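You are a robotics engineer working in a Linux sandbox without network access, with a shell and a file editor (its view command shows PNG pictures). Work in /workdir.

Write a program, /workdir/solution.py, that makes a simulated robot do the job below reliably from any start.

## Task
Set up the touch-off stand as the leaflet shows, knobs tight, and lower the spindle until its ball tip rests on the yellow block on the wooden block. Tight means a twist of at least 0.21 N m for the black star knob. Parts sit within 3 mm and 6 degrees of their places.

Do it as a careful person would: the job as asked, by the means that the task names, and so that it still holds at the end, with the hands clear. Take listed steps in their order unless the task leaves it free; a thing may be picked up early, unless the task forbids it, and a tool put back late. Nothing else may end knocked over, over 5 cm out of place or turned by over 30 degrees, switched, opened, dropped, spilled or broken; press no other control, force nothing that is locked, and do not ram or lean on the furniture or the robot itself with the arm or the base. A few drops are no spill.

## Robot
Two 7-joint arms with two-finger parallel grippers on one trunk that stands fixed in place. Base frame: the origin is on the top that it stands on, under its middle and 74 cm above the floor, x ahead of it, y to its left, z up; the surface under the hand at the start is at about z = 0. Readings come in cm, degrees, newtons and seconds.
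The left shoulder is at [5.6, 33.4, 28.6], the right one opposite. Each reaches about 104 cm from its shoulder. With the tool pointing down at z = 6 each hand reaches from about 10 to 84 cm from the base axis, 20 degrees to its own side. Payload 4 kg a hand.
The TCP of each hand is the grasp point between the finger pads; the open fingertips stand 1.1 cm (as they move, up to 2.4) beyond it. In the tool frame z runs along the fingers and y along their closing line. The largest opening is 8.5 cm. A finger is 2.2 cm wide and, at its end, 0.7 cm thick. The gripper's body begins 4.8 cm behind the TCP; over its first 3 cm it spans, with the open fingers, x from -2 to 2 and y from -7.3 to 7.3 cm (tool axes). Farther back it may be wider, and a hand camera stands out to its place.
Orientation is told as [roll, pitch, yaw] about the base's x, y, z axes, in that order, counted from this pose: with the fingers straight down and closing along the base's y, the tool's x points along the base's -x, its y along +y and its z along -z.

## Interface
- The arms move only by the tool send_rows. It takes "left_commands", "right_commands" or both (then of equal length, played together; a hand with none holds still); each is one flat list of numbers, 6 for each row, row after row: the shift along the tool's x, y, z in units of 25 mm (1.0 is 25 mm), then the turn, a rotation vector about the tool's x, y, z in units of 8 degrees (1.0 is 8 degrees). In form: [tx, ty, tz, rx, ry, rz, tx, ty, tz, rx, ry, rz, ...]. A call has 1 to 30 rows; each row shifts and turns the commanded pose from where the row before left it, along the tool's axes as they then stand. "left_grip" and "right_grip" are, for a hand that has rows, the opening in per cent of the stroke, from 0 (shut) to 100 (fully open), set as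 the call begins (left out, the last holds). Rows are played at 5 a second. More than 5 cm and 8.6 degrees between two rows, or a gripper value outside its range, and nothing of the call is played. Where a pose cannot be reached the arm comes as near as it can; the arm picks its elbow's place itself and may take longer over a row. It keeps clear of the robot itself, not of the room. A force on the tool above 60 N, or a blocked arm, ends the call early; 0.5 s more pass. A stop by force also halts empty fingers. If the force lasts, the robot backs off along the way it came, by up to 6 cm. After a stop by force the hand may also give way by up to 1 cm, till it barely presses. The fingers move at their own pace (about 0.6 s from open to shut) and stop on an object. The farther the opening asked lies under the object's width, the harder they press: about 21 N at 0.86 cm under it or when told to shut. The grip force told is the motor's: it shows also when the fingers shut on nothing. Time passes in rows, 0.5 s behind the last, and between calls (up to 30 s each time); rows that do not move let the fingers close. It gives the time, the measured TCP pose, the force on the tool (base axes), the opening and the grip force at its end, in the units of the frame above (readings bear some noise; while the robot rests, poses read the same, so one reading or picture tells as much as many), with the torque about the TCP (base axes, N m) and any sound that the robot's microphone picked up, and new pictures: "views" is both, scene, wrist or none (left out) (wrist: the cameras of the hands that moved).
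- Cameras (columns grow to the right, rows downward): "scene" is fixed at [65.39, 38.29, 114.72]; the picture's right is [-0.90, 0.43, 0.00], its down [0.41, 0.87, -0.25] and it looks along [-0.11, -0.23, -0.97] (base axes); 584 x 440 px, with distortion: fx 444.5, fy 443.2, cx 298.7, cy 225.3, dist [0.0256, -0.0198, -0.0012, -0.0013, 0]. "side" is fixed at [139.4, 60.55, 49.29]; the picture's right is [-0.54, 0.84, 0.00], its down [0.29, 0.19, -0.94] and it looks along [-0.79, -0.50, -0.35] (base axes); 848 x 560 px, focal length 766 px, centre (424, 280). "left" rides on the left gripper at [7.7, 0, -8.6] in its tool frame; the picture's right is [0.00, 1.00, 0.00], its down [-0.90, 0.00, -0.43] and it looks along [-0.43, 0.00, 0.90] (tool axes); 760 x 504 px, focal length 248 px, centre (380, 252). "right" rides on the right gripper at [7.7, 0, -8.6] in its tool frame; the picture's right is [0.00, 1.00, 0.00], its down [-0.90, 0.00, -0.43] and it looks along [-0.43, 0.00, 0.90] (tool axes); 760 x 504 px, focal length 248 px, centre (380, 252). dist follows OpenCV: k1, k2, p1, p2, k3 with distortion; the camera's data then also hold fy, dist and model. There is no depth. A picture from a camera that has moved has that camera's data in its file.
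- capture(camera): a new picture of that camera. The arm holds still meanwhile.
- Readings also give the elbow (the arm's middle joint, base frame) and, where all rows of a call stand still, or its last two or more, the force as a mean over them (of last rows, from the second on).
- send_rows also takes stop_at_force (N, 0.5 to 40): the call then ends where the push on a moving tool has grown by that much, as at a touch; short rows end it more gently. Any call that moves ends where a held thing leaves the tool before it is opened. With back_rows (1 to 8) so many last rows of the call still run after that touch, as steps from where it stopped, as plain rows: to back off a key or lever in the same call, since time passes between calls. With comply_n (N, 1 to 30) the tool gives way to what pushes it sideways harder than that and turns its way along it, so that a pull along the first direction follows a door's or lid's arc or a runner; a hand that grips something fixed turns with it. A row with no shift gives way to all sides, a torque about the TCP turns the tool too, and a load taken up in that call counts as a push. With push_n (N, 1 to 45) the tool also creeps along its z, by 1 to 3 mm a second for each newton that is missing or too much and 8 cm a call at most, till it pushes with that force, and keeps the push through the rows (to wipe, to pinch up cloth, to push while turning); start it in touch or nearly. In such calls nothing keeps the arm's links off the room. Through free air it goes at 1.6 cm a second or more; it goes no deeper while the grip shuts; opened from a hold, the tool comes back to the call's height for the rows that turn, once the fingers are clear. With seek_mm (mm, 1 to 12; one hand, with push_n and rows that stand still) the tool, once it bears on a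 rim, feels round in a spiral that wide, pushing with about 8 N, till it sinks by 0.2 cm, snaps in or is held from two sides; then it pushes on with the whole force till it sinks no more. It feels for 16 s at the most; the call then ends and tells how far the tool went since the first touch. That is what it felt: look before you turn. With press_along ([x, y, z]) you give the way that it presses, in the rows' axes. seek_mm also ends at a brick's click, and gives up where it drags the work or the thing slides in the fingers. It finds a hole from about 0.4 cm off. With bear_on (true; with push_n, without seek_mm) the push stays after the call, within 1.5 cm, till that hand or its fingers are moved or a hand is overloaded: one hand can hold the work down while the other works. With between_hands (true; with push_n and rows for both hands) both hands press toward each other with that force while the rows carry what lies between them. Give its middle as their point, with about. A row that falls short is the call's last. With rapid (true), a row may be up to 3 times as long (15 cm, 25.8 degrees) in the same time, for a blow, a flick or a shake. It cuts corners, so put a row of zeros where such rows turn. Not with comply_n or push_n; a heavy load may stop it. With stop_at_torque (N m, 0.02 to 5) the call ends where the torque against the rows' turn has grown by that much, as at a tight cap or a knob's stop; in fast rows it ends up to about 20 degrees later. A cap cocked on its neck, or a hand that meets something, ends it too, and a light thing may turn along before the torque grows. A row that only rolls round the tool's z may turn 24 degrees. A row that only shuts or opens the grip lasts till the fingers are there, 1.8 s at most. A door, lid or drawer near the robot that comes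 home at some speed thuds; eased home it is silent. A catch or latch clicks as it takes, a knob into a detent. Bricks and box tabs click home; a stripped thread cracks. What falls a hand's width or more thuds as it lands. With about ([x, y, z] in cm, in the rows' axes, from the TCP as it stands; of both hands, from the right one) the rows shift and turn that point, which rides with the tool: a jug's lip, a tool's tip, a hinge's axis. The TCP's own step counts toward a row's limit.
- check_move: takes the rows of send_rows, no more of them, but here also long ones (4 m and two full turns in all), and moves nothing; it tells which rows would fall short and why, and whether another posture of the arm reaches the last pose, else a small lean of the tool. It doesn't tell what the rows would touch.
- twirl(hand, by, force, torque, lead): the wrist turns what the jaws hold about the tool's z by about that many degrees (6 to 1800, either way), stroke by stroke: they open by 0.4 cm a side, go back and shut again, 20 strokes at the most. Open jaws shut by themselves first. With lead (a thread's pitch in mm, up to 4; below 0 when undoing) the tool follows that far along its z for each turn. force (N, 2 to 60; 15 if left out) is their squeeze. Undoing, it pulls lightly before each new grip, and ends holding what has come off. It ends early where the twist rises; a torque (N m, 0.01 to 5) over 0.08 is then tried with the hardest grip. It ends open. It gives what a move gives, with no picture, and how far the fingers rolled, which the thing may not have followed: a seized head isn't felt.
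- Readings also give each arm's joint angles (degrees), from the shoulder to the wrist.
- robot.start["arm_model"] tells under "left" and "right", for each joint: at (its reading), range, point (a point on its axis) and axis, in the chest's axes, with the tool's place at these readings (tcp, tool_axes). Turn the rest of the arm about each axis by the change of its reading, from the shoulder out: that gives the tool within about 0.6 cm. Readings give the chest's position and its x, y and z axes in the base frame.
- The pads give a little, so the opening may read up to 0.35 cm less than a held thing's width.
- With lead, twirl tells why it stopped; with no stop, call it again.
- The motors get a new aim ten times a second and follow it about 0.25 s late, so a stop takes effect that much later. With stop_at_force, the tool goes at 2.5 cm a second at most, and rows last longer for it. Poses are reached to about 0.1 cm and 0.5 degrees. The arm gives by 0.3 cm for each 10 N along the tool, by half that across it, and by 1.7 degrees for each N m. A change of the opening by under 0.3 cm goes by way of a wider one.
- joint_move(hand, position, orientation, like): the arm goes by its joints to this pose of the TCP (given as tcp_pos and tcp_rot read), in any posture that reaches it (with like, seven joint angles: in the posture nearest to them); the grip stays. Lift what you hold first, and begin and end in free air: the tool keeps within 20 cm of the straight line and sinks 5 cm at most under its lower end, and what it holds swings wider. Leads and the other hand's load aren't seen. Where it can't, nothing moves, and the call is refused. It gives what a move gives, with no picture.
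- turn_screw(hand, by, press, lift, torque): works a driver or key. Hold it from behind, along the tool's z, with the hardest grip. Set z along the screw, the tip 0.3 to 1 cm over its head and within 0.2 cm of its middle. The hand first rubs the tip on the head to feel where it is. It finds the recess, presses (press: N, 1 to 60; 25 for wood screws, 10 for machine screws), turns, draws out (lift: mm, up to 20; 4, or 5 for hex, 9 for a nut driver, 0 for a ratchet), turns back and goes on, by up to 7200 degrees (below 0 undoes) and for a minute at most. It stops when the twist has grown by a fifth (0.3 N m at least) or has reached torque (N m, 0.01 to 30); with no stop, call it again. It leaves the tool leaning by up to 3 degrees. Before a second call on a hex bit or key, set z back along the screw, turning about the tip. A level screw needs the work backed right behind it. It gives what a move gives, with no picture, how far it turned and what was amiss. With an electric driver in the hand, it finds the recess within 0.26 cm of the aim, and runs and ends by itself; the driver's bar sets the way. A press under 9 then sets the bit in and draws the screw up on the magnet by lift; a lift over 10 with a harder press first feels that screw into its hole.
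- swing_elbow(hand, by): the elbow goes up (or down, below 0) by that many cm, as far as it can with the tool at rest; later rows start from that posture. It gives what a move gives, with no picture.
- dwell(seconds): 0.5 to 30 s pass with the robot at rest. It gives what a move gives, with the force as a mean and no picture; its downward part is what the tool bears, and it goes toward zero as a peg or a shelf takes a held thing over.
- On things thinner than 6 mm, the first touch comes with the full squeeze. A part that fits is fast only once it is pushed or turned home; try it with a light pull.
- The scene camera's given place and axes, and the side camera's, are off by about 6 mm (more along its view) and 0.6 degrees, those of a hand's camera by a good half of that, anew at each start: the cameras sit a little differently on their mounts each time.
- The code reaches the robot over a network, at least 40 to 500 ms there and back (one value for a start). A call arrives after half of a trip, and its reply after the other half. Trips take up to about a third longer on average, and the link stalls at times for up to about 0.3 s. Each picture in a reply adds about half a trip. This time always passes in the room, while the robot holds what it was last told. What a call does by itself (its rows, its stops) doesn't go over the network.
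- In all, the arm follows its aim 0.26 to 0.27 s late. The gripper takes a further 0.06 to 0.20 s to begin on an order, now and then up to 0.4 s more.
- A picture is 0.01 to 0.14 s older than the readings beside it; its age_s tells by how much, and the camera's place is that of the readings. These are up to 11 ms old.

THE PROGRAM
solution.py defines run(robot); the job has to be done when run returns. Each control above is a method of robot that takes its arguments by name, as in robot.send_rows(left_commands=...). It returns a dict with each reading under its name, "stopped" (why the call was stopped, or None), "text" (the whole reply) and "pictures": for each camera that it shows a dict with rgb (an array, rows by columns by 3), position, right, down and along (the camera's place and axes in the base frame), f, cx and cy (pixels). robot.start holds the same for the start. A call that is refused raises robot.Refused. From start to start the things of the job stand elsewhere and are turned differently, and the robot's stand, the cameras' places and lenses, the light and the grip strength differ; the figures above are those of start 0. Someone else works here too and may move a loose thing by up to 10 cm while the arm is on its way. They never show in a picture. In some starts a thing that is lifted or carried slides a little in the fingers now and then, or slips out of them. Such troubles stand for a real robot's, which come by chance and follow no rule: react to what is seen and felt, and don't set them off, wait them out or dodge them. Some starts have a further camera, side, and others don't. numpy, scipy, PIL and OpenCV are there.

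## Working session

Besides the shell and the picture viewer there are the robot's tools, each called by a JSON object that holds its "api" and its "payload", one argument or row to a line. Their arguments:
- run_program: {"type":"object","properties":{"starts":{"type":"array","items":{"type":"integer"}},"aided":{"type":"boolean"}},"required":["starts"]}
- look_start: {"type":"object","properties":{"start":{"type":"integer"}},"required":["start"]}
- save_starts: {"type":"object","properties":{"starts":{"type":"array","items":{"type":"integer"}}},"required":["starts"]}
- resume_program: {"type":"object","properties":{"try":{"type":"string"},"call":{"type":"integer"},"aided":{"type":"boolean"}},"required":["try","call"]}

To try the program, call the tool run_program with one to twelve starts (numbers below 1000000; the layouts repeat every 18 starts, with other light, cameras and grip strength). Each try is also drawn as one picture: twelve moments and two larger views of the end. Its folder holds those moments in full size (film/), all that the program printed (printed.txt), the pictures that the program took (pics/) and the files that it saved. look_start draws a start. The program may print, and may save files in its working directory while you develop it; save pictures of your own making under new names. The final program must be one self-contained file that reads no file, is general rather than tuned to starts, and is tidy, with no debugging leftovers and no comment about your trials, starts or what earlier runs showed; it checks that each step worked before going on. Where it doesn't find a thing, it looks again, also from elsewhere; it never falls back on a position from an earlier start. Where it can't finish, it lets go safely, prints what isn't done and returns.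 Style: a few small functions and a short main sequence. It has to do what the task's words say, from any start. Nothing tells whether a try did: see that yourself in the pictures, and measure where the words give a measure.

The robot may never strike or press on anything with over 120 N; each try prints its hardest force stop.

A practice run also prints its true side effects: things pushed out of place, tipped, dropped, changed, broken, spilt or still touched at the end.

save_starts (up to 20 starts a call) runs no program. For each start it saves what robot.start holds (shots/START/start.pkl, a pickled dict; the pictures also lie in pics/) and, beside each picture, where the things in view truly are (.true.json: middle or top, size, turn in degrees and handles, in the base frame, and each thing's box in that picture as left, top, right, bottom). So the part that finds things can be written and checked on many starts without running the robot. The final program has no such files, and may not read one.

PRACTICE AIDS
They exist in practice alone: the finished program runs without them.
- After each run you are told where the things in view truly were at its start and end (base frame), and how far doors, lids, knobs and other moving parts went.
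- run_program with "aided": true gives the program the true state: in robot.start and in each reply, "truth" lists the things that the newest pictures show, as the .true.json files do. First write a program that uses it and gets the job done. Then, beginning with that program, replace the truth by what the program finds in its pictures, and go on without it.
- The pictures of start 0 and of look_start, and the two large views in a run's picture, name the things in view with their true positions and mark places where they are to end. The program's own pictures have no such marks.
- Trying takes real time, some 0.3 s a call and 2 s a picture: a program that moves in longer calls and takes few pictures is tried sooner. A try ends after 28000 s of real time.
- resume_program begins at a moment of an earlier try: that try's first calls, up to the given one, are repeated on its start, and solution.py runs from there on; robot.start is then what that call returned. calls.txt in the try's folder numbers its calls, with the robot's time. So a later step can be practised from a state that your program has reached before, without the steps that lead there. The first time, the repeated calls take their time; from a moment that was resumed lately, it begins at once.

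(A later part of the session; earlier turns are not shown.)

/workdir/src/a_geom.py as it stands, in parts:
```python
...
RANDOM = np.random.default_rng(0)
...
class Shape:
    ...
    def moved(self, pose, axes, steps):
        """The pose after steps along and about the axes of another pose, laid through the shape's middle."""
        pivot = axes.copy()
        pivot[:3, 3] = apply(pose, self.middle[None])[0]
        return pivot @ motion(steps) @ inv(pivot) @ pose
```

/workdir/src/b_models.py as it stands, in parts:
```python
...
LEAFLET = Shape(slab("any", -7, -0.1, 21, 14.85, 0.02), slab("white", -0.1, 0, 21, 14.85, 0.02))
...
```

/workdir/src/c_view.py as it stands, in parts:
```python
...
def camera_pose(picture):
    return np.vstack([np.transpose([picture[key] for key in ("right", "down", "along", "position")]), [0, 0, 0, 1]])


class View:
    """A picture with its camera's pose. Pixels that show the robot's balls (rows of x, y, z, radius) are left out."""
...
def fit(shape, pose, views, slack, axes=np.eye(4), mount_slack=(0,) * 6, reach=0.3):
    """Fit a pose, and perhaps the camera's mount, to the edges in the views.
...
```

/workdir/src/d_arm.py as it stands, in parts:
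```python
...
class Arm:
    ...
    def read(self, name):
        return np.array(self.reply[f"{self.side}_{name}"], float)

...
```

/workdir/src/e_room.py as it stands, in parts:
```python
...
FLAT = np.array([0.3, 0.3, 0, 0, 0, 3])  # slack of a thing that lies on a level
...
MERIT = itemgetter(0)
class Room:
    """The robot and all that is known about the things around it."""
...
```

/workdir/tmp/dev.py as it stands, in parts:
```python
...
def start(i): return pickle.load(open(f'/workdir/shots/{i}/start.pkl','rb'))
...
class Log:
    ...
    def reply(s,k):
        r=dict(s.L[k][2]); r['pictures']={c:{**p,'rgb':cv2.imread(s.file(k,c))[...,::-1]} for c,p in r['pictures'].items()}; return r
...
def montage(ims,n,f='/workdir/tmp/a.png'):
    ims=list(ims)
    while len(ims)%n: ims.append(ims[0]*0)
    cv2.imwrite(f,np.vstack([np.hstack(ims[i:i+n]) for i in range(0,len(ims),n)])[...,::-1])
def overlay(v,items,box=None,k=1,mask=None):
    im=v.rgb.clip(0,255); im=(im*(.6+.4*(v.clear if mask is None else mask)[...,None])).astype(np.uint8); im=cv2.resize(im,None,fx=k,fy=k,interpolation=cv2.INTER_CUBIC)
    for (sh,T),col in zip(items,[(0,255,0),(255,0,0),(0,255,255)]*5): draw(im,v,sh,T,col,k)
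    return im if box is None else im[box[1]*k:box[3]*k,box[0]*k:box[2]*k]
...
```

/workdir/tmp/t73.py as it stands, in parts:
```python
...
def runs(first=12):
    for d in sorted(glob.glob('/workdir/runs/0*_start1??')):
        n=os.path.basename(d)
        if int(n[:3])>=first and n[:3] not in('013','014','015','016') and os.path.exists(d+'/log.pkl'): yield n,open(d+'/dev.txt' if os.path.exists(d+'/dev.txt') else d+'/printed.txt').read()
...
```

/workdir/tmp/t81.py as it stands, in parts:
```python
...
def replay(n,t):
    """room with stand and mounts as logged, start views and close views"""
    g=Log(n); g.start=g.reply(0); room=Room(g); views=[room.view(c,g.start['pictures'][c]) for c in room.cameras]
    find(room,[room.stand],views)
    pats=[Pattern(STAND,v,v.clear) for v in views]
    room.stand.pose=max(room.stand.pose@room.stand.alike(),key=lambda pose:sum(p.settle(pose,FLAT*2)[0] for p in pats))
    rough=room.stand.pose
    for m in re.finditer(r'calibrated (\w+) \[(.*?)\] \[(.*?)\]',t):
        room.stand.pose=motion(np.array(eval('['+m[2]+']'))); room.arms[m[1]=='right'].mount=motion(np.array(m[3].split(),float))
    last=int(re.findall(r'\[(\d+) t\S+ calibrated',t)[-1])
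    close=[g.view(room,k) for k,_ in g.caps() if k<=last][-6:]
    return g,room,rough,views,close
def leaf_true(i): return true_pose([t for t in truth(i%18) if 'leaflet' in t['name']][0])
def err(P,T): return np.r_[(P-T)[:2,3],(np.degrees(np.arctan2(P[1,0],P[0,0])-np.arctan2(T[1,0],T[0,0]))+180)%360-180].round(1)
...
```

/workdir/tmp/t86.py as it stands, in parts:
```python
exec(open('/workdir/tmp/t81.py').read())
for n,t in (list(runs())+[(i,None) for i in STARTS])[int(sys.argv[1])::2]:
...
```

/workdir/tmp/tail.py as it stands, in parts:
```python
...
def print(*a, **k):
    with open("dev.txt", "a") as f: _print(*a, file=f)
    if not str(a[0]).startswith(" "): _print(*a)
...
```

```bash
cd /workdir; export OMP_NUM_THREADS=1 OPENBLAS_NUM_THREADS=1; ls runs/021_start155/film | head -20; cat > tmp/t88.py <<'E'
exec(open('/workdir/tmp/t81.py').read())
out=[]; ims=[]
for n,t in runs():
    g=Log(n); fs=sorted(glob.glob(g.dir+'/film/*.png'))
    if not fs: continue
    g.start=g.reply(0); room=Room(g); p=dict(g.start['pictures']['scene']); T=leaf_true(g.i); r=[]
    for f in (fs[0],fs[-1]):
        im=cv2.imread(f)[...,::-1]
        if im.shape[:2]!=p['rgb'].shape[:2]: print(n,f,im.shape,p['rgb'].shape); break
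        v=View({**p,'rgb':im},camera_pose(p),[]); gs=[T]+list(LEAFLET.moved(T,np.eye(4),RANDOM.normal(size=(6,6))*[1,1,0,0,0,2]))
        s,P=max((fit(LEAFLET,x,[v],FLAT*5,reach=2.5)[::-2] for x in gs),key=MERIT); r.append((round(float(s),2),err(P,T)))
    else:
        out.append((r[1][0],n[-3:],r[1][1]))
        if n[-3:] in ('155','176','107','122','148','157'): ims.append(cv2.resize(overlay(v,[(LEAFLET,T)]),(584,440)))
out.sort(key=lambda x:x[0]); print(len(out),out[:8]); print(sorted(out,key=lambda x:-norm(x[2]*[1,1,.37]))[:6]); montage(ims,3)
E
python3 tmp/t88.py
```

```text
00_0s.png
01_28s.png
02_50s.png
03_88s.png
04_119s.png
05_171s.png
06_218s.png
07_277s.png
08_345s.png
09_531s.png
10_767s.png
11_949s.png
012_start100 /workdir/runs/012_start100/film/00_0s.png (400, 640, 3) (440, 584, 3)
012_start101 /workdir/runs/012_start101/film/00_0s.png (400, 640, 3) (440, 584, 3)
012_start102 /workdir/runs/012_start102/film/00_0s.png (400, 640, 3) (440, 584, 3)
012_start103 /workdir/runs/012_start103/film/00_0s.png (400, 640, 3) (440, 584, 3)
012_start104 /workdir/runs/012_start104/film/00_0s.png (400, 640, 3) (440, 584, 3)
012_start105 /workdir/runs/012_start105/film/00_0s.png (400, 640, 3) (440, 584, 3)
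012_start106 /workdir/runs/012_start106/film/00_0s.png (400, 640, 3) (440, 584, 3)
012_start107 /workdir/runs/012_start107/film/00_0s.png (400, 640, 3) (440, 584, 3)
012_start108 /workdir/runs/012_start108/film/00_0s.png (400, 640, 3) (440, 584, 3)
012_start109 /workdir/runs/012_start109/film/00_0s.png (400, 640, 3) (440, 584, 3)
012_start110 /workdir/runs/012_start110/film/00_0s.png (400, 640, 3) (440, 584, 3)
012_start111 /workdir/runs/012_start111/film/00_0s.png (400, 640, 3) (440, 584, 3)
017_start112 /workdir/runs/017_start112/film/00_0s.png (400, 640, 3) (440, 584, 3)
017_start113 /workdir/runs/017_start113/film/00_0s.png (400, 640, 3) (440, 584, 3)
017_start114 /workdir/runs/017_start114/film/00_0s.png (400, 640, 3) (440, 584, 3)
017_start115 /workdir/runs/017_start115/film/00_0s.png (400, 640, 3) (440, 584, 3)
017_start116 /workdir/runs/017_start116/film/00_0s.png (400, 640, 3) (440, 584, 3)
017_start117 /workdir/runs/017_start117/film/00_0s.png (400, 640, 3) (440, 584, 3)
017_start118 /workdir/runs/017_start118/film/00_0s.png (400, 640, 3) (440, 584, 3)
017_start119 /workdir/runs/017_start119/film/00_0s.png (400, 640, 3) (440, 584, 3)
017_start120 /workdir/runs/017_start120/film/00_0s.png (400, 640, 3) (440, 584, 3)
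017_start121 /workdir/runs/017_start121/film/00_0s.png (400, 640, 3) (440, 584, 3)
017_start122 /workdir/runs/017_start122/film/00_0s.png (400, 640, 3) (440, 584, 3)
017_start123 /workdir/runs/017_start123/film/00_0s.png (400, 640, 3) (440, 584, 3)
018_start124 /workdir/runs/018_start124/film/00_0s.png (400, 640, 3) (440, 584, 3)
018_start125 /workdir/runs/018_start125/film/00_0s.png (400, 640, 3) (440, 584, 3)
018_start126 /workdir/runs/018_start126/film/00_0s.png (400, 640, 3) (440, 584, 3)
018_start127 /workdir/runs/018_start127/film/00_0s.png (400, 640, 3) (440, 584, 3)
018_start128 /workdir/runs/018_start128/film/00_0s.png (400, 640, 3) (440, 584, 3)
018_start129 /workdir/runs/018_start129/film/00_0s.png (400, 640, 3) (440, 584, 3)
018_start130 /workdir/runs/018_start130/film/00_0s.png (400, 640, 3) (440, 584, 3)
018_start131 /workdir/runs/018_start131/film/00_0s.png (400, 640, 3) (440, 584, 3)
018_start132 /workdir/runs/018_start132/film/00_0s.png (400, 640, 3) (440, 584, 3)
018_start133 /workdir/runs/018_start133/film/00_0s.png (400, 640, 3) (440, 584, 3)
018_start134 /workdir/runs/018_start134/film/00_0s.png (400, 640, 3) (440, 584, 3)
018_start135 /workdir/runs/018_start135/film/00_0s.png (400, 640, 3) (440, 584, 3)
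019_start136 /workdir/runs/019_start136/film/00_0s.png (400, 640, 3) (440, 584, 3)
019_start137 /workdir/runs/019_start137/film/00_0s.png (400, 640, 3) (440, 584, 3)
019_start138 /workdir/runs/019_start138/film/00_0s.png (400, 640, 3) (440, 584, 3)
019_start139 /workdir/runs/019_start139/film/00_0s.png (400, 640, 3) (440, 584, 3)
019_start140 /workdir/runs/019_start140/film/00_0s.png (400, 640, 3) (440, 584, 3)
019_start141 /workdir/runs/019_start141/film/00_0s.png (400, 640, 3) (440, 584, 3)
019_start142 /workdir/runs/019_start142/film/00_0s.png (400, 640, 3) (440, 584, 3)
019_start143 /workdir/runs/019_start143/film/00_0s.png (400, 640, 3) (440, 584, 3)
019_start144 /workdir/runs/019_start144/film/00_0s.png (400, 640, 3) (440, 584, 3)
019_start145 /workdir/runs/019_start145/film/00_0s.png (400, 640, 3) (440, 584, 3)
019_start146 /workdir/runs/019_start146/film/00_0s.png (400, 640, 3) (440, 584, 3)
019_start147 /workdir/runs/019_start147/film/00_0s.png (400, 640, 3) (440, 584, 3)
021_start148 /workdir/runs/021_start148/film/00_0s.png (400, 640, 3) (440, 584, 3)
021_start149 /workdir/runs/021_start149/film/00_0s.png (400, 640, 3) (440, 584, 3)
021_start150 /workdir/runs/021_start150/film/00_0s.png (400, 640, 3) (440, 584, 3)
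021_start151 /workdir/runs/021_start151/film/00_0s.png (400, 640, 3) (440, 584, 3)
021_start152 /workdir/runs/021_start152/film/00_0s.png (400, 640, 3) (440, 584, 3)
021_start153 /workdir/runs/021_start153/film/00_0s.png (400, 640, 3) (440, 584, 3)
021_start154 /workdir/runs/021_start154/film/00_0s.png (400, 640, 3) (440, 584, 3)
021_start155 /workdir/runs/021_start155/film/00_0s.png (400, 640, 3) (440, 584, 3)
021_start156 /workdir/runs/021_start156/film/00_0s.png (400, 640, 3) (440, 584, 3)
021_start157 /workdir/runs/021_start157/film/00_0s.png (400, 640, 3) (440, 584, 3)
021_start158 /workdir/runs/021_start158/film/00_0s.png (400, 640, 3) (440, 584, 3)
021_start159 /workdir/runs/021_start159/film/00_0s.png (400, 640, 3) (440, 584, 3)
022_start160 /workdir/runs/022_start160/film/00_0s.png (400, 640, 3) (440, 584, 3)
022_start161 /workdir/runs/022_start161/film/00_0s.png (400, 640, 3) (440, 584, 3)
022_start162 /workdir/runs/022_start162/film/00_0s.png (400, 640, 3) (440, 584, 3)
022_start163 /workdir/runs/022_start163/film/00_0s.png (400, 640, 3) (440, 584, 3)
022_start164 /workdir/runs/022_start164/film/00_0s.png (400, 640, 3) (440, 584, 3)
022_start165 /workdir/runs/022_start165/film/00_0s.png (400, 640, 3) (440, 584, 3)
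022_start166 /workdir/runs/022_start166/film/00_0s.png (400, 640, 3) (440, 584, 3)
022_start167 /workdir/runs/022_start167/film/00_0s.png (400, 640, 3) (440, 584, 3)
022_start168 /workdir/runs/022_start168/film/00_0s.png (400, 640, 3) (440, 584, 3)
022_start169 /workdir/runs/022_start169/film/00_0s.png (400, 640, 3) (440, 584, 3)
022_start170 /workdir/runs/022_start170/film/00_0s.png (400, 640, 3) (440, 584, 3)
022_start171 /workdir/runs/022_start171/film/00_0s.png (400, 640, 3) (440, 584, 3)
023_start172 /workdir/runs/023_start172/film/00_0s.png (400, 640, 3) (440, 584, 3)
023_start173 /workdir/runs/023_start173/film/00_0s.png (400, 640, 3) (440, 584, 3)
023_start174 /workdir/runs/023_start174/film/00_0s.png (400, 640, 3) (440, 584, 3)
023_start175 /workdir/runs/023_start175/film/00_0s.png (400, 640, 3) (440, 584, 3)
023_start176 /workdir/runs/023_start176/film/00_0s.png (400, 640, 3) (440, 584, 3)
023_start177 /workdir/runs/023_start177/film/00_0s.png (400, 640, 3) (440, 584, 3)
023_start178 /workdir/runs/023_start178/film/00_0s.png (400, 640, 3) (440, 584, 3)
023_start179 /workdir/runs/023_start179/film/00_0s.png (400, 640, 3) (440, 584, 3)
023_start180 /workdir/runs/023_start180/film/00_0s.png (400, 640, 3) (440, 584, 3)
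023_start181 /workdir/runs/023_start181/film/00_0s.png (400, 640, 3) (440, 584, 3)
023_start182 /workdir/runs/023_start182/film/00_0s.png (400, 640, 3) (440, 584, 3)
023_start183 /workdir/runs/023_start183/film/00_0s.png (400, 640, 3) (440, 584, 3)
0 []
[]Traceback (most recent call last):
  File "/workdir/tmp/t88.py", line 15, in <module>
    out.sort(key=lambda x:x[0]); print(len(out),out[:8]); print(sorted(out,key=lambda x:-norm(x[2]*[1,1,.37]))[:6]); montage(ims,3)
                                                                                                                     ~~~~~~~^^^^^^^
  File "<string>", line 68, in montage
    return _nx.concatenate(arrs, 0, dtype=dtype, casting=casting)
           ~~~~~~~~~~~~~~~^^^^^^^^^^^^^^^^^^^^^^^^^^^^^^^^^^^^^^^
ValueError: need at least one array to concatenate
```

```bash
cd /workdir && ls && wc -l src/*.py && cat build.sh
```

```text
__pycache__
build.sh
lib0.py
lib1.py
pics
runs
shots
solution.py
src
start0
tmp
  188 src/a_geom.py
  114 src/b_models.py
  174 src/c_view.py
  174 src/d_arm.py
  199 src/e_room.py
  176 src/f_plan.py
  139 src/g_move.py
  331 src/h_work.py
 1495 total
#!/bin/bash
# build.sh [dev]
cd /workdir
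python3 - "$1" <<'P'
import glob,sys
s="\n\n\n".join(open(f).read().strip("\n") for f in sorted(glob.glob("src/[a-z]_*.py")))+"\n"
if sys.argv[1]: s+=open("tmp/tail.py").read().replace("#CHAOS",open("tmp/chaos.py").read() if sys.argv[1]=="chaos" else "")
open("solution.py","w").write(s); compile(s,"s","exec"); print(s.count("\n"),"lines")
P
```

```bash
cd /workdir && cat src/e_room.py
```

```text
# ---------------------------------------------------------------- the room: what is where

FLAT = np.array([0.3, 0.3, 0, 0, 0, 3])  # slack of a thing that lies on a level
ASKEW = np.array([0.5, 0.5, 0.5, 8, 8, 8])  # and of one that may lean on something
FAINT, LIKELY, SURE = 0.38, 0.5, 0.66  # merits of a sighting
MERIT = itemgetter(0)


class Room:
    """The robot and all that is known about the things around it."""

    def __init__(self, robot):
        self.robot, self.arms = robot, [Arm(robot, "left"), Arm(robot, "right")]
        self.cameras = [camera for camera in ("left", "right", "scene", "side") if camera in robot.start["pictures"]]
        self.stand = Thing("stand", STAND, "plate", resting(STAND, UPRIGHT))
        self.leaflet = Thing("leaflet", LEAFLET, "white", (shift(z=13.47) @ turn("x", 60))[None])
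        self.parts = parts_in_order()
        self.table = np.array([[-12, -75, 0.0], [112, 75, 0]])  # two corners
        self.wall = []

    def solids(self, *without):
        things = [thing for thing in (self.stand, self.leaflet, *self.parts) if thing.pose is not None]
        holder = [(HOLDER, self.stand.pose @ shift(21.55, -3.55))] if self.stand in things else []
        return [(thing.shape, thing.pose) for thing in things if thing not in without] + holder + POLE

    def loose(self, *without):
        return [part for part in self.parts if part.pose is not None and not part.seated and part not in without]

    def other(self, arm):
        return self.arms[arm is self.arms[0]]

    def obstacles(self, arm, *without):
        """What an arm has to keep clear of while the other one is parked."""
        other = self.other(arm)
        return self.solids(arm.part, *without) + arm.solids(arm.joints)[:1] + other.solids(other.parked())

    def clearance(self, balls, solids, limit=3.0):
        """The gap of each ball, less its margin, to the table, the wall and the solids."""
        centres, size = balls[..., :3].astype(np.float32), balls[..., 3] + balls[..., 4]
        gap = np.minimum(centres[..., 2] - size, limit)
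        for shape, pose in solids + self.wall:
            local = apply(inv(pose).astype(np.float32), centres)
            near = shape.boxes(local, (size + gap)[..., None].clip(0))
            gap[near] = np.minimum(gap[near], shape.distance(local[near]) - size[near])
        return gap

    def space(self, points, *without):
        """How far points are from the things, the wall and the arms' bases."""
        solids = self.solids(*without) + self.wall + [(COLUMN, shift(*arm.shoulder)) for arm in self.arms]
        return np.min([shape.distance(apply(inv(pose), points)) for shape, pose in solids], 0)

    def hidden(self, eyes, point):
        """How far the line of sight from each eye to a point runs through things that do not lie at the point."""
        line = np.linspace(eyes, np.broadcast_to(point, eyes.shape), 24)[:-1]
        return sum((shape.distance(apply(inv(pose), line)) < 0.6).sum(0) for shape, pose in self.solids()
                   if not shape.boxes(apply(inv(pose), point[None]), 0)[0] or shape is STAND)

    def view(self, camera, picture=None, depth=np.inf):
        """A new picture or the given one, with the robot left out as far as it is nearer than the depth."""
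        picture = picture or self.robot.capture(camera=camera)["pictures"][camera]
        pose = next((arm.pose @ arm.mount for arm in self.arms if arm.side == camera), camera_pose(picture))
        balls = np.vstack([arm.balls() for arm in self.arms])[:, :4]
        return View(picture, pose, balls[norm(balls[:, :3] - pose[:3, 3], axis=1) < depth])

    def mask(self, view, thing, level):
        """The pixels over the table that show neither the robot nor another known thing that rises above the level."""
        beyond = np.ones_like(view.clear)
        view.cover(beyond, grid(*np.linspace(*self.table, 30).T[:2], [0]))
        mask = view.clear * (1 - beyond)
        for shape, pose in self.solids(thing):
            for hull in shape.hulls:
                points = apply(pose, hull)
                if points[:, 2].max() > level + 0.002:
                    view.cover(mask, points)
        return mask

    def levels(self, thing):
        """Opposite corners of each level that the thing could lie on."""
        levels = [self.table]
        wood, yellow, bridge = self.parts[:3]
        for base, bare in ((self.stand, True), (wood, wood.seated and not yellow.seated), (bridge, bridge.seated)):
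            if bare and thing.holds:
                top = apply(base.pose, base.shape.hulls[1 if base is wood else 0])
                levels.append(np.array([[*top[:, :2].min(0), top[:, 2].max()], top.max(0)]))
        return levels


def over(point, low, high):
    """Whether a point lies over the level with these corners."""
    return ((point > low - 0.3) & (point < high + 0.3))[:2].all()


def refine(pattern, pose, slack, axes=np.eye(4)):
    """Fit a pose to the edges in the pattern's view. Returns its merit, by edges and colours, and the pose."""
    pose, _, share = fit(pattern.shape, pose, [pattern.view], slack, axes)
    return (share + pattern.scores(pose[None, None], 900)[0, 0]) / 2, pose


def sightings(room, thing, view):
    """Merit and pose of the likeliest sightings of a thing in a view."""
    for low, high in room.levels(thing):
        pattern = Pattern(thing.shape, view, room.mask(view, thing, low[2]))
        raised = [0, 0, thing.middle(thing.rests[0])[2] * (thing is not room.stand)]
        spots = pattern.spots(thing.colours, low + raised, high, 1 if low[2] else 3)
        found = [(score - thing.doubt(pose), pose) for score, pose in pattern.search(thing.rests, spots, low[2])]
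        for score, pose in sorted(found, key=MERIT)[-2:]:
            if score > 0.3 and over(thing.middle(pose), low, high):
                merit, pose = refine(pattern, pose, FLAT)
                yield merit - thing.doubt(pose), pose


def find(room, things, views, least=LIKELY):
    """Search the views for those things whose places are not known. Of two at one spot, the better sighting wins."""
    def claim(least):
        for merit, thing, pose in sorted(found, key=MERIT, reverse=True):
            if merit > least and thing.pose is None and not any(other.covers(thing.middle(pose)) for other in things):
                thing.pose = pose

    found = []
    for view, thing in itertools.product(views, sorted(things, key=lambda thing: thing.shape is KNOB)):
        if thing.pose is None:
            found += [(merit, thing, pose) for merit, pose in sightings(room, thing, view)]
            claim(SURE + 0.04)
    claim(least)


def recognise(room, part, view, thorough):
    """Merit and pose of a part about where it should be in a close view, and how much of that place shows."""
    points = apply(part.pose, part.shape.points)
    level = max([0] + [low[2] for low, high in room.levels(part)
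                       if low[2] < points[:, 2].min() + 0.6 and over(part.middle(), low, high)])
    pattern = Pattern(part.shape, view, room.mask(view, part, level))
    shown = pattern.mask[view.pixels(points)].mean()
    found = [refine(pattern, part.pose, FLAT) if shown > 0.3 else (0, part.pose)]
    if shown > 0.3 and (thorough or found[0][0] < SURE):
        spots = [part.middle()[:2], *pattern.spots(part.colours, part.middle() - [4, 4, 0], part.middle() + 4, 1)]
        starts = sorted(pattern.search(part.rests, spots, level), key=MERIT)[-4:]
        found += [refine(pattern, pose, FLAT) for _, pose in starts]
    merit, pose = max(found, key=lambda each: each[0] - part.doubt(each[1]))
    if thorough and part.shape is KNOB:
        merit, pose = max([(merit, pose)] + [refine(pattern, pose @ spin, FLAT) for spin in part.alike()[1:4]], key=MERIT)
    if thorough and shown > 0.3 and merit < SURE + 0.1:
        better, askew = refine(pattern, pattern.settle(pose, ASKEW)[1], ASKEW)
        if better > merit + 0.08 and apply(askew, part.shape.points)[:, 2].min() > level - 0.25:
            merit, pose = better, askew
    return merit, pose, shown


def study(room, part, view):
    """Bring up to date what is known of a part and its neighbours; the part should be about where it was."""
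    place, merit = part.middle(), 0
    for each in [other for other in room.loose(part) if norm(other.middle() - place) < 22] + [part]:
        merit, pose, shown = recognise(room, each, view, each is part)
        if merit > LIKELY:
            each.pose = pose
        elif shown > 0.85 or each is part:
            each.lose()
    find(room, room.parts, [view])
    if part.pose is None:
        part.missed.append(place)
    if merit <= LIKELY:
        raise Trouble(f"the {part.name} is not where it seemed to be")


def measure_leaflet(room, guess, views):
    """Fit the leaflet to its edges in all of the views at once, from around a guess. A poor fit does not count."""
    guesses = LEAFLET.moved(guess, np.eye(4), RANDOM.normal(size=(16, 6)) * [1.5, 1.5, 0, 0, 0, 4])
    found = [fit(LEAFLET, each, views, FLAT * 5, reach=2.5)[::-2] for each in (guess, *guesses)]
    room.leaflet.pose = max([(FAINT, room.leaflet.pose), *found], key=MERIT)[1]


def find_leaflet(room, views):
    """The leaflet stands behind the stand, where its sheet takes in the most white and the least table in all views."""
    x, y, yaw = grid(range(-24, 25, 2), range(14, 45, 2), range(-40, 41, 4)).T
    poses, votes = room.stand.pose @ shift(x, y) @ turn("z", yaw) @ room.leaflet.rests, 0
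    sheet = apply(poses, grid(np.linspace(-20, 20, 15), np.linspace(-14, 14, 11), [0]))
    for view in views:
        white = (view.likeness["white"] - view.likeness["table"]) * room.mask(view, room.leaflet, 0)
        sight = view.pose[:3, 3] - sheet
        size = abs(sight @ poses[:, :3, 2:3])[..., 0] / norm(sight, axis=2).clip(12) ** 3
        vote = (white[view.pixels(sheet)] * size).sum(1)
        votes += vote / np.sqrt(vote.max(initial=0) + 0.0013)
    measure_leaflet(room, poses[votes.argmax()], views)


def measure_table(room, views):
    """Find the table's edges by its colour. The wall stands along the edge behind the stand."""
    def corners(views):
        spots = grid(range(-14, 125), range(-80, 80), [0])
        green = np.any([(view.likeness["table"] * view.clear)[view.pixels(spots)] > 0.7 for view in views], 0)
        green = cv2.morphologyEx(green.reshape(139, 160).astype(np.uint8), cv2.MORPH_OPEN, np.ones((5, 5)))
        return np.quantile(np.vstack([spots[green.ravel() > 0], [0, 0, 0]]), [0.003, 0.997], axis=0)

    room.table, behind = corners(views), np.round(room.stand.pose[:3, 1])
    edge = max(*corners(views[:2]) @ behind, *room.table @ behind - 3, *(arm.shoulder @ behind + 9 for arm in room.arms))
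    facing = turn("z", np.degrees(np.arctan2(behind[1], behind[0])))
    room.wall = [(Shape(slab("any", 0, 200, 10, 200, 1)), facing @ shift(edge + 10.5))]
```

```bash
cd /workdir && cat src/h_work.py
```

```text
# ---------------------------------------------------------------- handling the parts

PITCH_MM, TWIST = 1.25, 0.3  # of the studs' thread; what the knobs are tightened to, in N m
NUDGES = (0, 0.14, -0.14)  # across the pads, for each go at a seat in one grip


def screw(arm, way, **limit):
    """Turn the knob between the fingers down (1) or up (-1) until something ends it. Returns the number of turns."""
    turns = 0
    for _ in range(4):
        stopped = arm.call("twirl", hand=arm.side, by=1080 * way, lead=PITCH_MM * way, force=20, **limit)
        turns += abs(arm.reply["fingers rolled"]) / 360
        if stopped:
            break
    return turns


def out_of_sight(room, arm, tool, part):
    """Whether something hides a part from the hand's camera, with the tool at this pose."""
    return room.hidden((tool @ arm.mount)[None, :3, 3], part.middle())[0] > 1


def pick(room, arm, part, grip, posture):
    """Go over a part, look at it closely, and lift it. A knob that is caught on its stud is undone first."""
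    roomy = room.clearance(carried(arm.chain(posture)[2], hand_balls(STROKE, STROKE)), room.obstacles(arm)).min() > 0.5
    hidden = out_of_sight(room, arm, arm.chain(posture)[2], part)
    if hidden:
        inspect(room, part)
    travel(room, arm, posture)
    if not hidden:
        arm.fingers(STROKE if roomy else grip.opening)
        study(room, part, room.view(arm.side))
    goal = part.nearest(part.pose, arm.pose @ inv(grip.pose)) @ grip.pose
    off = step_of(inv(arm.pose) @ shift(z=HOVER) @ goal)
    cost, _ = assess(room, arm, goal[None], grip.balls(0.1), room.obstacles(arm), HOVER)
    if norm(off[:3]) > 2.5 or norm(off[3:]) > 15 or cost[0] == np.inf:
        raise Trouble(f"the {part.name} needs another grip")
    with dip(arm, grip.opening):
        arm.fingers(grip.opening)
        if descend(arm, goal, [(HOVER, 1), (1.5, 0.5), (0.6, 0.25), (0, 0.15)], 8):
            raise Trouble(f"the hand met something over the {part.name}")
        arm.fingers(0)
        if abs(arm.opening - grip.width) > 0.45:
            part.lose()
            raise Trouble(f"the fingers missed the {part.name}")
        arm.hold(part, grip, goal @ inv(grip.pose))
        part.fumbles = 0
        if part.shape is KNOB and part.middle()[2] > POST_TOP and arm.slide(shift(z=1) @ goal, 0.25, stop_at_force=8):
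            screw(arm, -1)
            arm.fingers(0)


def gauge(room, arm):
    """Measure how the held part has slid between the pads: likeliest not at all, else down and about their line."""
    if out_of_sight(room, arm, arm.pose, arm.part):
        return
    part, view = arm.part, room.view(arm.side, depth=20)
    pattern = Pattern(part.shape, view, view.clear, "steel" if part.shape is SPINDLE else None)  # it mirrors the room
    pads = arm.pose @ shift(z=fingertip(arm.grip.width) - 1)
    axes = arm.pose @ turn("y", np.degrees(np.arctan2(arm.pose[2, 0], arm.pose[2, 2])))
    spins, whirl = (part.alike()[:4], 8) if part.shape is KNOB else ([UPRIGHT], 0.3)
    merit, spin = max(((refine(pattern, part.pose @ spin, np.r_[ASKEW[:5] / 50, whirl])[0], spin) for spin in spins), key=MERIT)
    found, trials = [(max(0.12, merit), part.pose)], [(0, 0, 0.3, 0.06), (0, 0.3, 0.3, 0.14)]
    if merit < (LIKELY if part.shape is SPINDLE else FAINT):
        trials += [(angle, 0.5, 0.5, 0.13 + abs(angle) / 1500) for angle in range(-75, 76, 15)]
    for angle, aside, down, doubt in trials:
        guess, slack = pads @ turn("y", angle) @ inv(pads) @ part.pose @ spin, np.array([aside, 0.05, down, 0.3, 4, whirl])
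        for start in (guess, pattern.settle(guess, 2 * slack, axes)[1]):
            merit, pose = refine(pattern, start, slack, axes)
            found.append((merit - doubt - 0.02 * (start is not guess), pose @ inv(spin)))
    pose = max(found, key=MERIT)[1]
    rise = (part.middle(pose) - part.middle())[2]
    arm.hold(part, arm.grip, shift(z=-rise * (0 < rise < 0.25)) @ pose)  # a slight rise is an error of the picture


def carry(room, arm, targets, ease=0.15):
    """Carry the held part over the best of the targets. Returns that one, or None if none is in reach."""
    for _ in range(3):
        _, index, _, posture = cheapest(room, arm, targets, arm.grip.pose[None], 0, arm.grip.balls(ease, arm.part))
        if index is None:
            return None
        travel(room, arm, posture)
        gauge(room, arm)
        tool = targets.poses[index] @ arm.grip.pose
        cost, _ = assess(room, arm, tool[None], arm.grip.balls(ease, arm.part), room.obstacles(arm), targets.rise)
        if cost[0] + slant(tool[2, :3], targets.lean + 5) < np.inf:
            return targets.poses[index]


def lower(arm, goal, entry):
    """Lower the held part to a pose and a little beyond. Returns whether it came to bear on something."""
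    return descend(arm, goal @ arm.grip.pose, [(entry + 2, 0.8), (entry + 0.9, 0.3), (entry + 0.4, 0.15), (-0.9, 0.25)], 6)


def lay_down(room, arm):
    """Lay the held part on a clear spot of the table or, with none in reach, put it down where the hand is."""
    part = arm.part
    for ease in (0.15, 0.7):
        if (goal := carry(room, arm, free_places(room, arm, part), ease)) is not None:
            break
    else:
        goal = shift(z=-apply(part.pose, part.shape.points)[:, 2].min()) @ part.pose
    with dip(arm, arm.grip.opening):
        if lower(arm, goal, 0.5) and part.pose[2, 3] > goal[2, 3] + 1:
            part.missed.append(part.middle(goal))
            raise Trouble(f"something lies under the {part.name}")
        arm.part = None


def tighten(arm):
    """Press the knob between the fingers lightly on its stud, and screw it down all the way until it is tight."""
    arm.rows(np.zeros((5, 6)), push_n=2)
    if screw(arm, 1, torque=TWIST) < 4 or "torque asked for" not in (arm.reply["stopped"] or ""):
        raise Trouble("the knob did not screw down")


def insert(room, arm, goal):
    """Lower the held part into its seat, feel that it is home, and let go."""
    def height():
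        return part.pose[2, 3] - goal[2, 3]

    part = arm.part
    goal = shift(*NUDGES[part.jams] * np.cross(arm.pose[:3, 1], [0, 0, 1])) @ goal
    if part.shape is KNOB:
        goal = shift(*(part.middle(goal) - part.middle())) @ part.pose
    with dip(arm, arm.grip.opening):
        bears = lower(arm, goal, part.entry)
        if height() > part.play:
            gauge(room, arm)
        if part.play < height() < part.entry + 0.3 and part.shape not in (KNOB, BUSHING):
            arm.rows(np.zeros((3, 6)), push_n=8, seek_mm=4, press_along=(-arm.pose[2, :3]).tolist())
        if not bears or height() > part.play:
            part.jams += 1
            raise Trouble(f"the {part.name} did not come home")
        if part.shape is KNOB and arm.pose[2, 3] - fingertip(arm.opening) > goal[2, 3] + KNOB.high[2] - 0.6:
            part.jams = len(NUDGES)
            raise Trouble(f"the {part.name} is held too near the fingertips to be turned tight")
        arm.part = None
        if part.shape is KNOB:
            tighten(arm)


def shows_seated(room, part, view):
    """Whether a view shows the part in its seat."""
    goal = room.stand.pose @ part.seat
    pattern = Pattern(part.shape, view, room.mask(view, part, apply(goal, part.shape.points)[:, 2].max()))
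    merit, pose = refine(pattern, goal, ASKEW / 3)
    return merit > FAINT and norm(part.middle(pose) - part.middle(goal)) < 0.3 and tilt(pose[2, 2]) < 4


def confirm(room, arm, part):
    """See that the part just let go is in its seat, with more looks if need be. A knob has shown it by coming tight."""
    part.pose = room.stand.pose @ part.seat
    part.seated = (part.shape is KNOB or shows_seated(room, part, room.view(arm.side))
                   or any(shows_seated(room, part, look(room, [arm], part.middle(), 14)) for _ in range(2)))
    if not part.seated:
        with suppress(Trouble):
            study(room, part, room.view(arm.side))
        raise Trouble(f"the {part.name} is not in its seat")


def fingertips(lean):
    """Poses of the shut hand that lean so much, with the fingertips just over the origin."""
    return shift(z=0.4 + 1.15 * abs(np.sin(np.radians(lean)))) @ turn("y", lean) @ DOWN @ shift(z=-fingertip(0))


def rake(room, arm, posture, start, end):
    """Set the shut fingertips down at one pose, draw them to another, and ease off."""
    travel(room, arm, posture)
    with dip(arm, 0):
        arm.fingers(0)
        if descend(arm, start, [(HOVER, 1), (2, 0.5), (0, 0.25)], 6):
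            raise Trouble("the fingertips met something on their way down")
        arm.slide(end, 0.6, stop_at_force=15)
        arm.slide(shift(*unit((start - end)[:3, 3])) @ arm.pose, 0.3)


def drag(room, bridge):
    """Draw the bridge nearer to an arm, with the fingertips in its hole."""
    arm = min(room.arms, key=lambda arm: norm(arm.shoulder - bridge.middle()))
    balls, solids = hand_balls(0, 0), room.obstacles(arm, bridge)
    lean, across = grid(range(-50, 51, 5), (-0.5, 0, 0.5)).T
    tools = shift(across) @ fingertips(lean)
    targets = Targets(None, shift(*bridge.middle()[:2]) @ turn("z", range(0, 360, 15)), np.zeros(24))
    cost, t, g, posture = cheapest(room, arm, targets, tools, 0, balls)
    if cost == np.inf:
        raise Trouble("the bridge is out of reach")
    start, upright = targets.poses[t] @ tools[[g, len(tools) // 2]]
    pulls = grid(range(-24, 25, 2), range(-24, 25, 2), [0])
    ways = shift(*np.moveaxis(np.linspace(0, pulls, 12), -1, 0))
    gaps = room.clearance(carried(ways @ shift(z=1.5) @ bridge.pose, bridge.shape.balls()), solids).min((0, 2))
    costs = (norm((bridge.middle() + pulls - arm.shoulder)[:, :2], axis=1) - 64).clip(0) + norm(pulls, axis=1) / 4
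    costs += np.where(gaps > 0, 0, np.inf) + assess(room, arm, ways[-1] @ upright, balls, solids, HOVER)[0]
    rake(room, arm, posture, start, ways[-1, costs.argmin()] @ upright)
    bridge.pose = shift(*(arm.pose - upright)[:2, 3]) @ bridge.pose


def shove(room, part):
    """Push a part a little way toward open ground."""
    points, balls, plans = apply(part.pose, part.shape.points[::5]), hand_balls(0, 0), []
    heading, reach = grid(range(0, 360, 15), (3, 7)).T
    ways = turn("z", heading)[:, :3, 0]
    behind = ((part.middle() - points) @ ways.T).max(0) + 1.7
    stages = np.linspace(-behind, reach + 1.7 - behind, 4)[..., None] * ways + [*part.middle()[:2], points[:, 2].min()]
    path = points + (np.linspace(0, reach, 6)[..., None] * ways + [0, 0, 0.3])[:, :, None]
    barred = np.where(room.space(path, part).min((0, 2)) < -0.3, np.inf, RANDOM.random(len(ways)))
    yaw, lean, raised = grid(range(0, 360, 30), range(-60, 61, 20), (0, 1)).T
    tools = shift(z=raised) @ turn("z", yaw) @ fingertips(lean)
    for arm in room.arms:
        costs = barred + spot_costs(room, arm, part, part.middle() * [1, 1, 0] + reach[:, None] * ways)
        for way in np.argsort(costs)[:np.isfinite(costs).sum()]:
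            poses = shift(*stages[:, way].T)[:, None] @ tools
            extra, postures = assess(room, arm, poses[0], balls, room.obstacles(arm), HOVER)
            for stage in poses[1:]:
                live = np.isfinite(extra)
                extra[live] += assess(room, arm, stage[live], balls, room.obstacles(arm, part), HOVER)[0] / 3
            best = (extra := extra + slant(tools[:, 2, :3], 70) + raised).argmin()
            if extra[best] < np.inf:
                plans.append((costs[way] + extra[best], arm, postures[best], *poses[[0, -1], best], reach[way] * ways[way]))
                break
    part.fumbles = 0
    if not plans:
        part.dismiss()
        raise Trouble(f"the {part.name} cannot be got at as it lies")
    _, *plan, push = min(plans, key=itemgetter(0))
    rake(room, *plan)
    part.pose = shift(*push) @ part.pose
    part.lose()


def fetch(room, part, aims):
    """Pick a part up for the first of the aims that some grip allows. Returns whether there is such a grip."""
    for aim, spare in itertools.product(aims, (1.8, 0.9)):
        if part.fumbles < 4 and (plan := choose_grip(room, part, aim, spare)):
            arm, grip, posture = plan
            part.fumbles += 1
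            pick(room, arm, part, grip, posture)
            return True
    return False


def make_reachable(room, part):
    """For a part that no grip suits: look closer, then draw it nearer, take a neighbour away or push it clear."""
    inspect(room, part)
    points = apply(part.pose, part.shape.points)
    gaps = {other: other.shape.distance(apply(inv(other.pose), points)).min() for other in room.loose(part)}
    neighbours = [other for other in sorted(gaps, key=gaps.get) if gaps[other] < 6]
    if part.shape is BRIDGE and min(norm((arm.shoulder - part.middle())[:2]) for arm in room.arms) > 68:
        part.fumbles = 0
        drag(room, part)
    elif not (fetch(room, part, (seat, free_places)) or any(fetch(room, other, [free_places]) for other in neighbours)):
        shove(room, part)


def set_in(room, arm, part):
    """Take the held part to its seat. Returns whether this grip allows that. One that is lost there may be home."""
    try:
        if (goal := carry(room, arm, seat(room, arm, part, 5))) is None:
            return False
        insert(room, arm, goal)
    except Trouble:
        place = part.last if part.pose is None else part.middle()
        if arm.part or part.shape is KNOB or norm((place - room.stand.middle())[:2]) > 3:
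            raise
    confirm(room, arm, part)
    return True


def advance(room, part):
    """Take the next step toward seating a part."""
    arm = next((arm for arm in room.arms if arm.part), None)
    on_plate = [other for other in room.loose(part)
                if (abs(apply(inv(room.stand.pose) @ other.pose, other.shape.points))[:, :2] < [13, 5.5]).all(1).any()]
    if arm:
        if not (arm.part is part and part.jams < len(NUDGES) and set_in(room, arm, part)):
            arm.part.jams = 0
            lay_down(room, arm)
    elif part.pose is None:
        search(room, part)
    elif not (any(fetch(room, other, [free_places]) for other in on_plate) or fetch(room, part, (seat, free_places))):
        make_reachable(room, part)


# ---------------------------------------------------------------- the job


def attempt(step, *arguments, tries=3):
    """Repeat a step until it works; a picture or a plan that makes no sense fails it too. Returns its result, or None."""
    for _ in range(tries):
        try:
            return step(*arguments)
        except (Trouble, ValueError, cv2.error) as trouble:
            print(trouble)


def take_stock(room):
    """Find the stand, measure it with both hands' cameras and find the parts. Returns whether that worked."""
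    views = attempt(find_stand, room, room.robot.start["pictures"], tries=1) or attempt(find_stand, room, {})
    if views:
        arms = sorted(room.arms, key=lambda arm: -norm(arm.shoulder - room.stand.middle()))
        close = [view for arm in arms for view in attempt(calibrate, room, arm, tries=2) or []]
        if close:
            measure_leaflet(room, room.leaflet.pose, close)
            find(room, room.parts, close + views)
    return any(arm.calibrated for arm in room.arms)


def install(room, part):
    for _ in range(40):
        attempt(advance, room, part, tries=1)
        if part.seated or part.searches > 1:
            break
    return part.seated


def withdraw(room):
    """Lay down whatever is still held and take both hands clear."""
    for arm in room.arms:
        if arm.part:
            attempt(lay_down, room, arm)
    for arm in room.arms:
        attempt(park, room, arm)


def run(robot):
    room = Room(robot)
    if take_stock(room):
        all(install(room, part) for part in room.parts)
    withdraw(room)
    undone = [part.name for part in room.parts if not part.seated]
    print("Not in place: " + ", ".join(undone) if undone else "The stand is set up and the spindle rests on the block.")
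```

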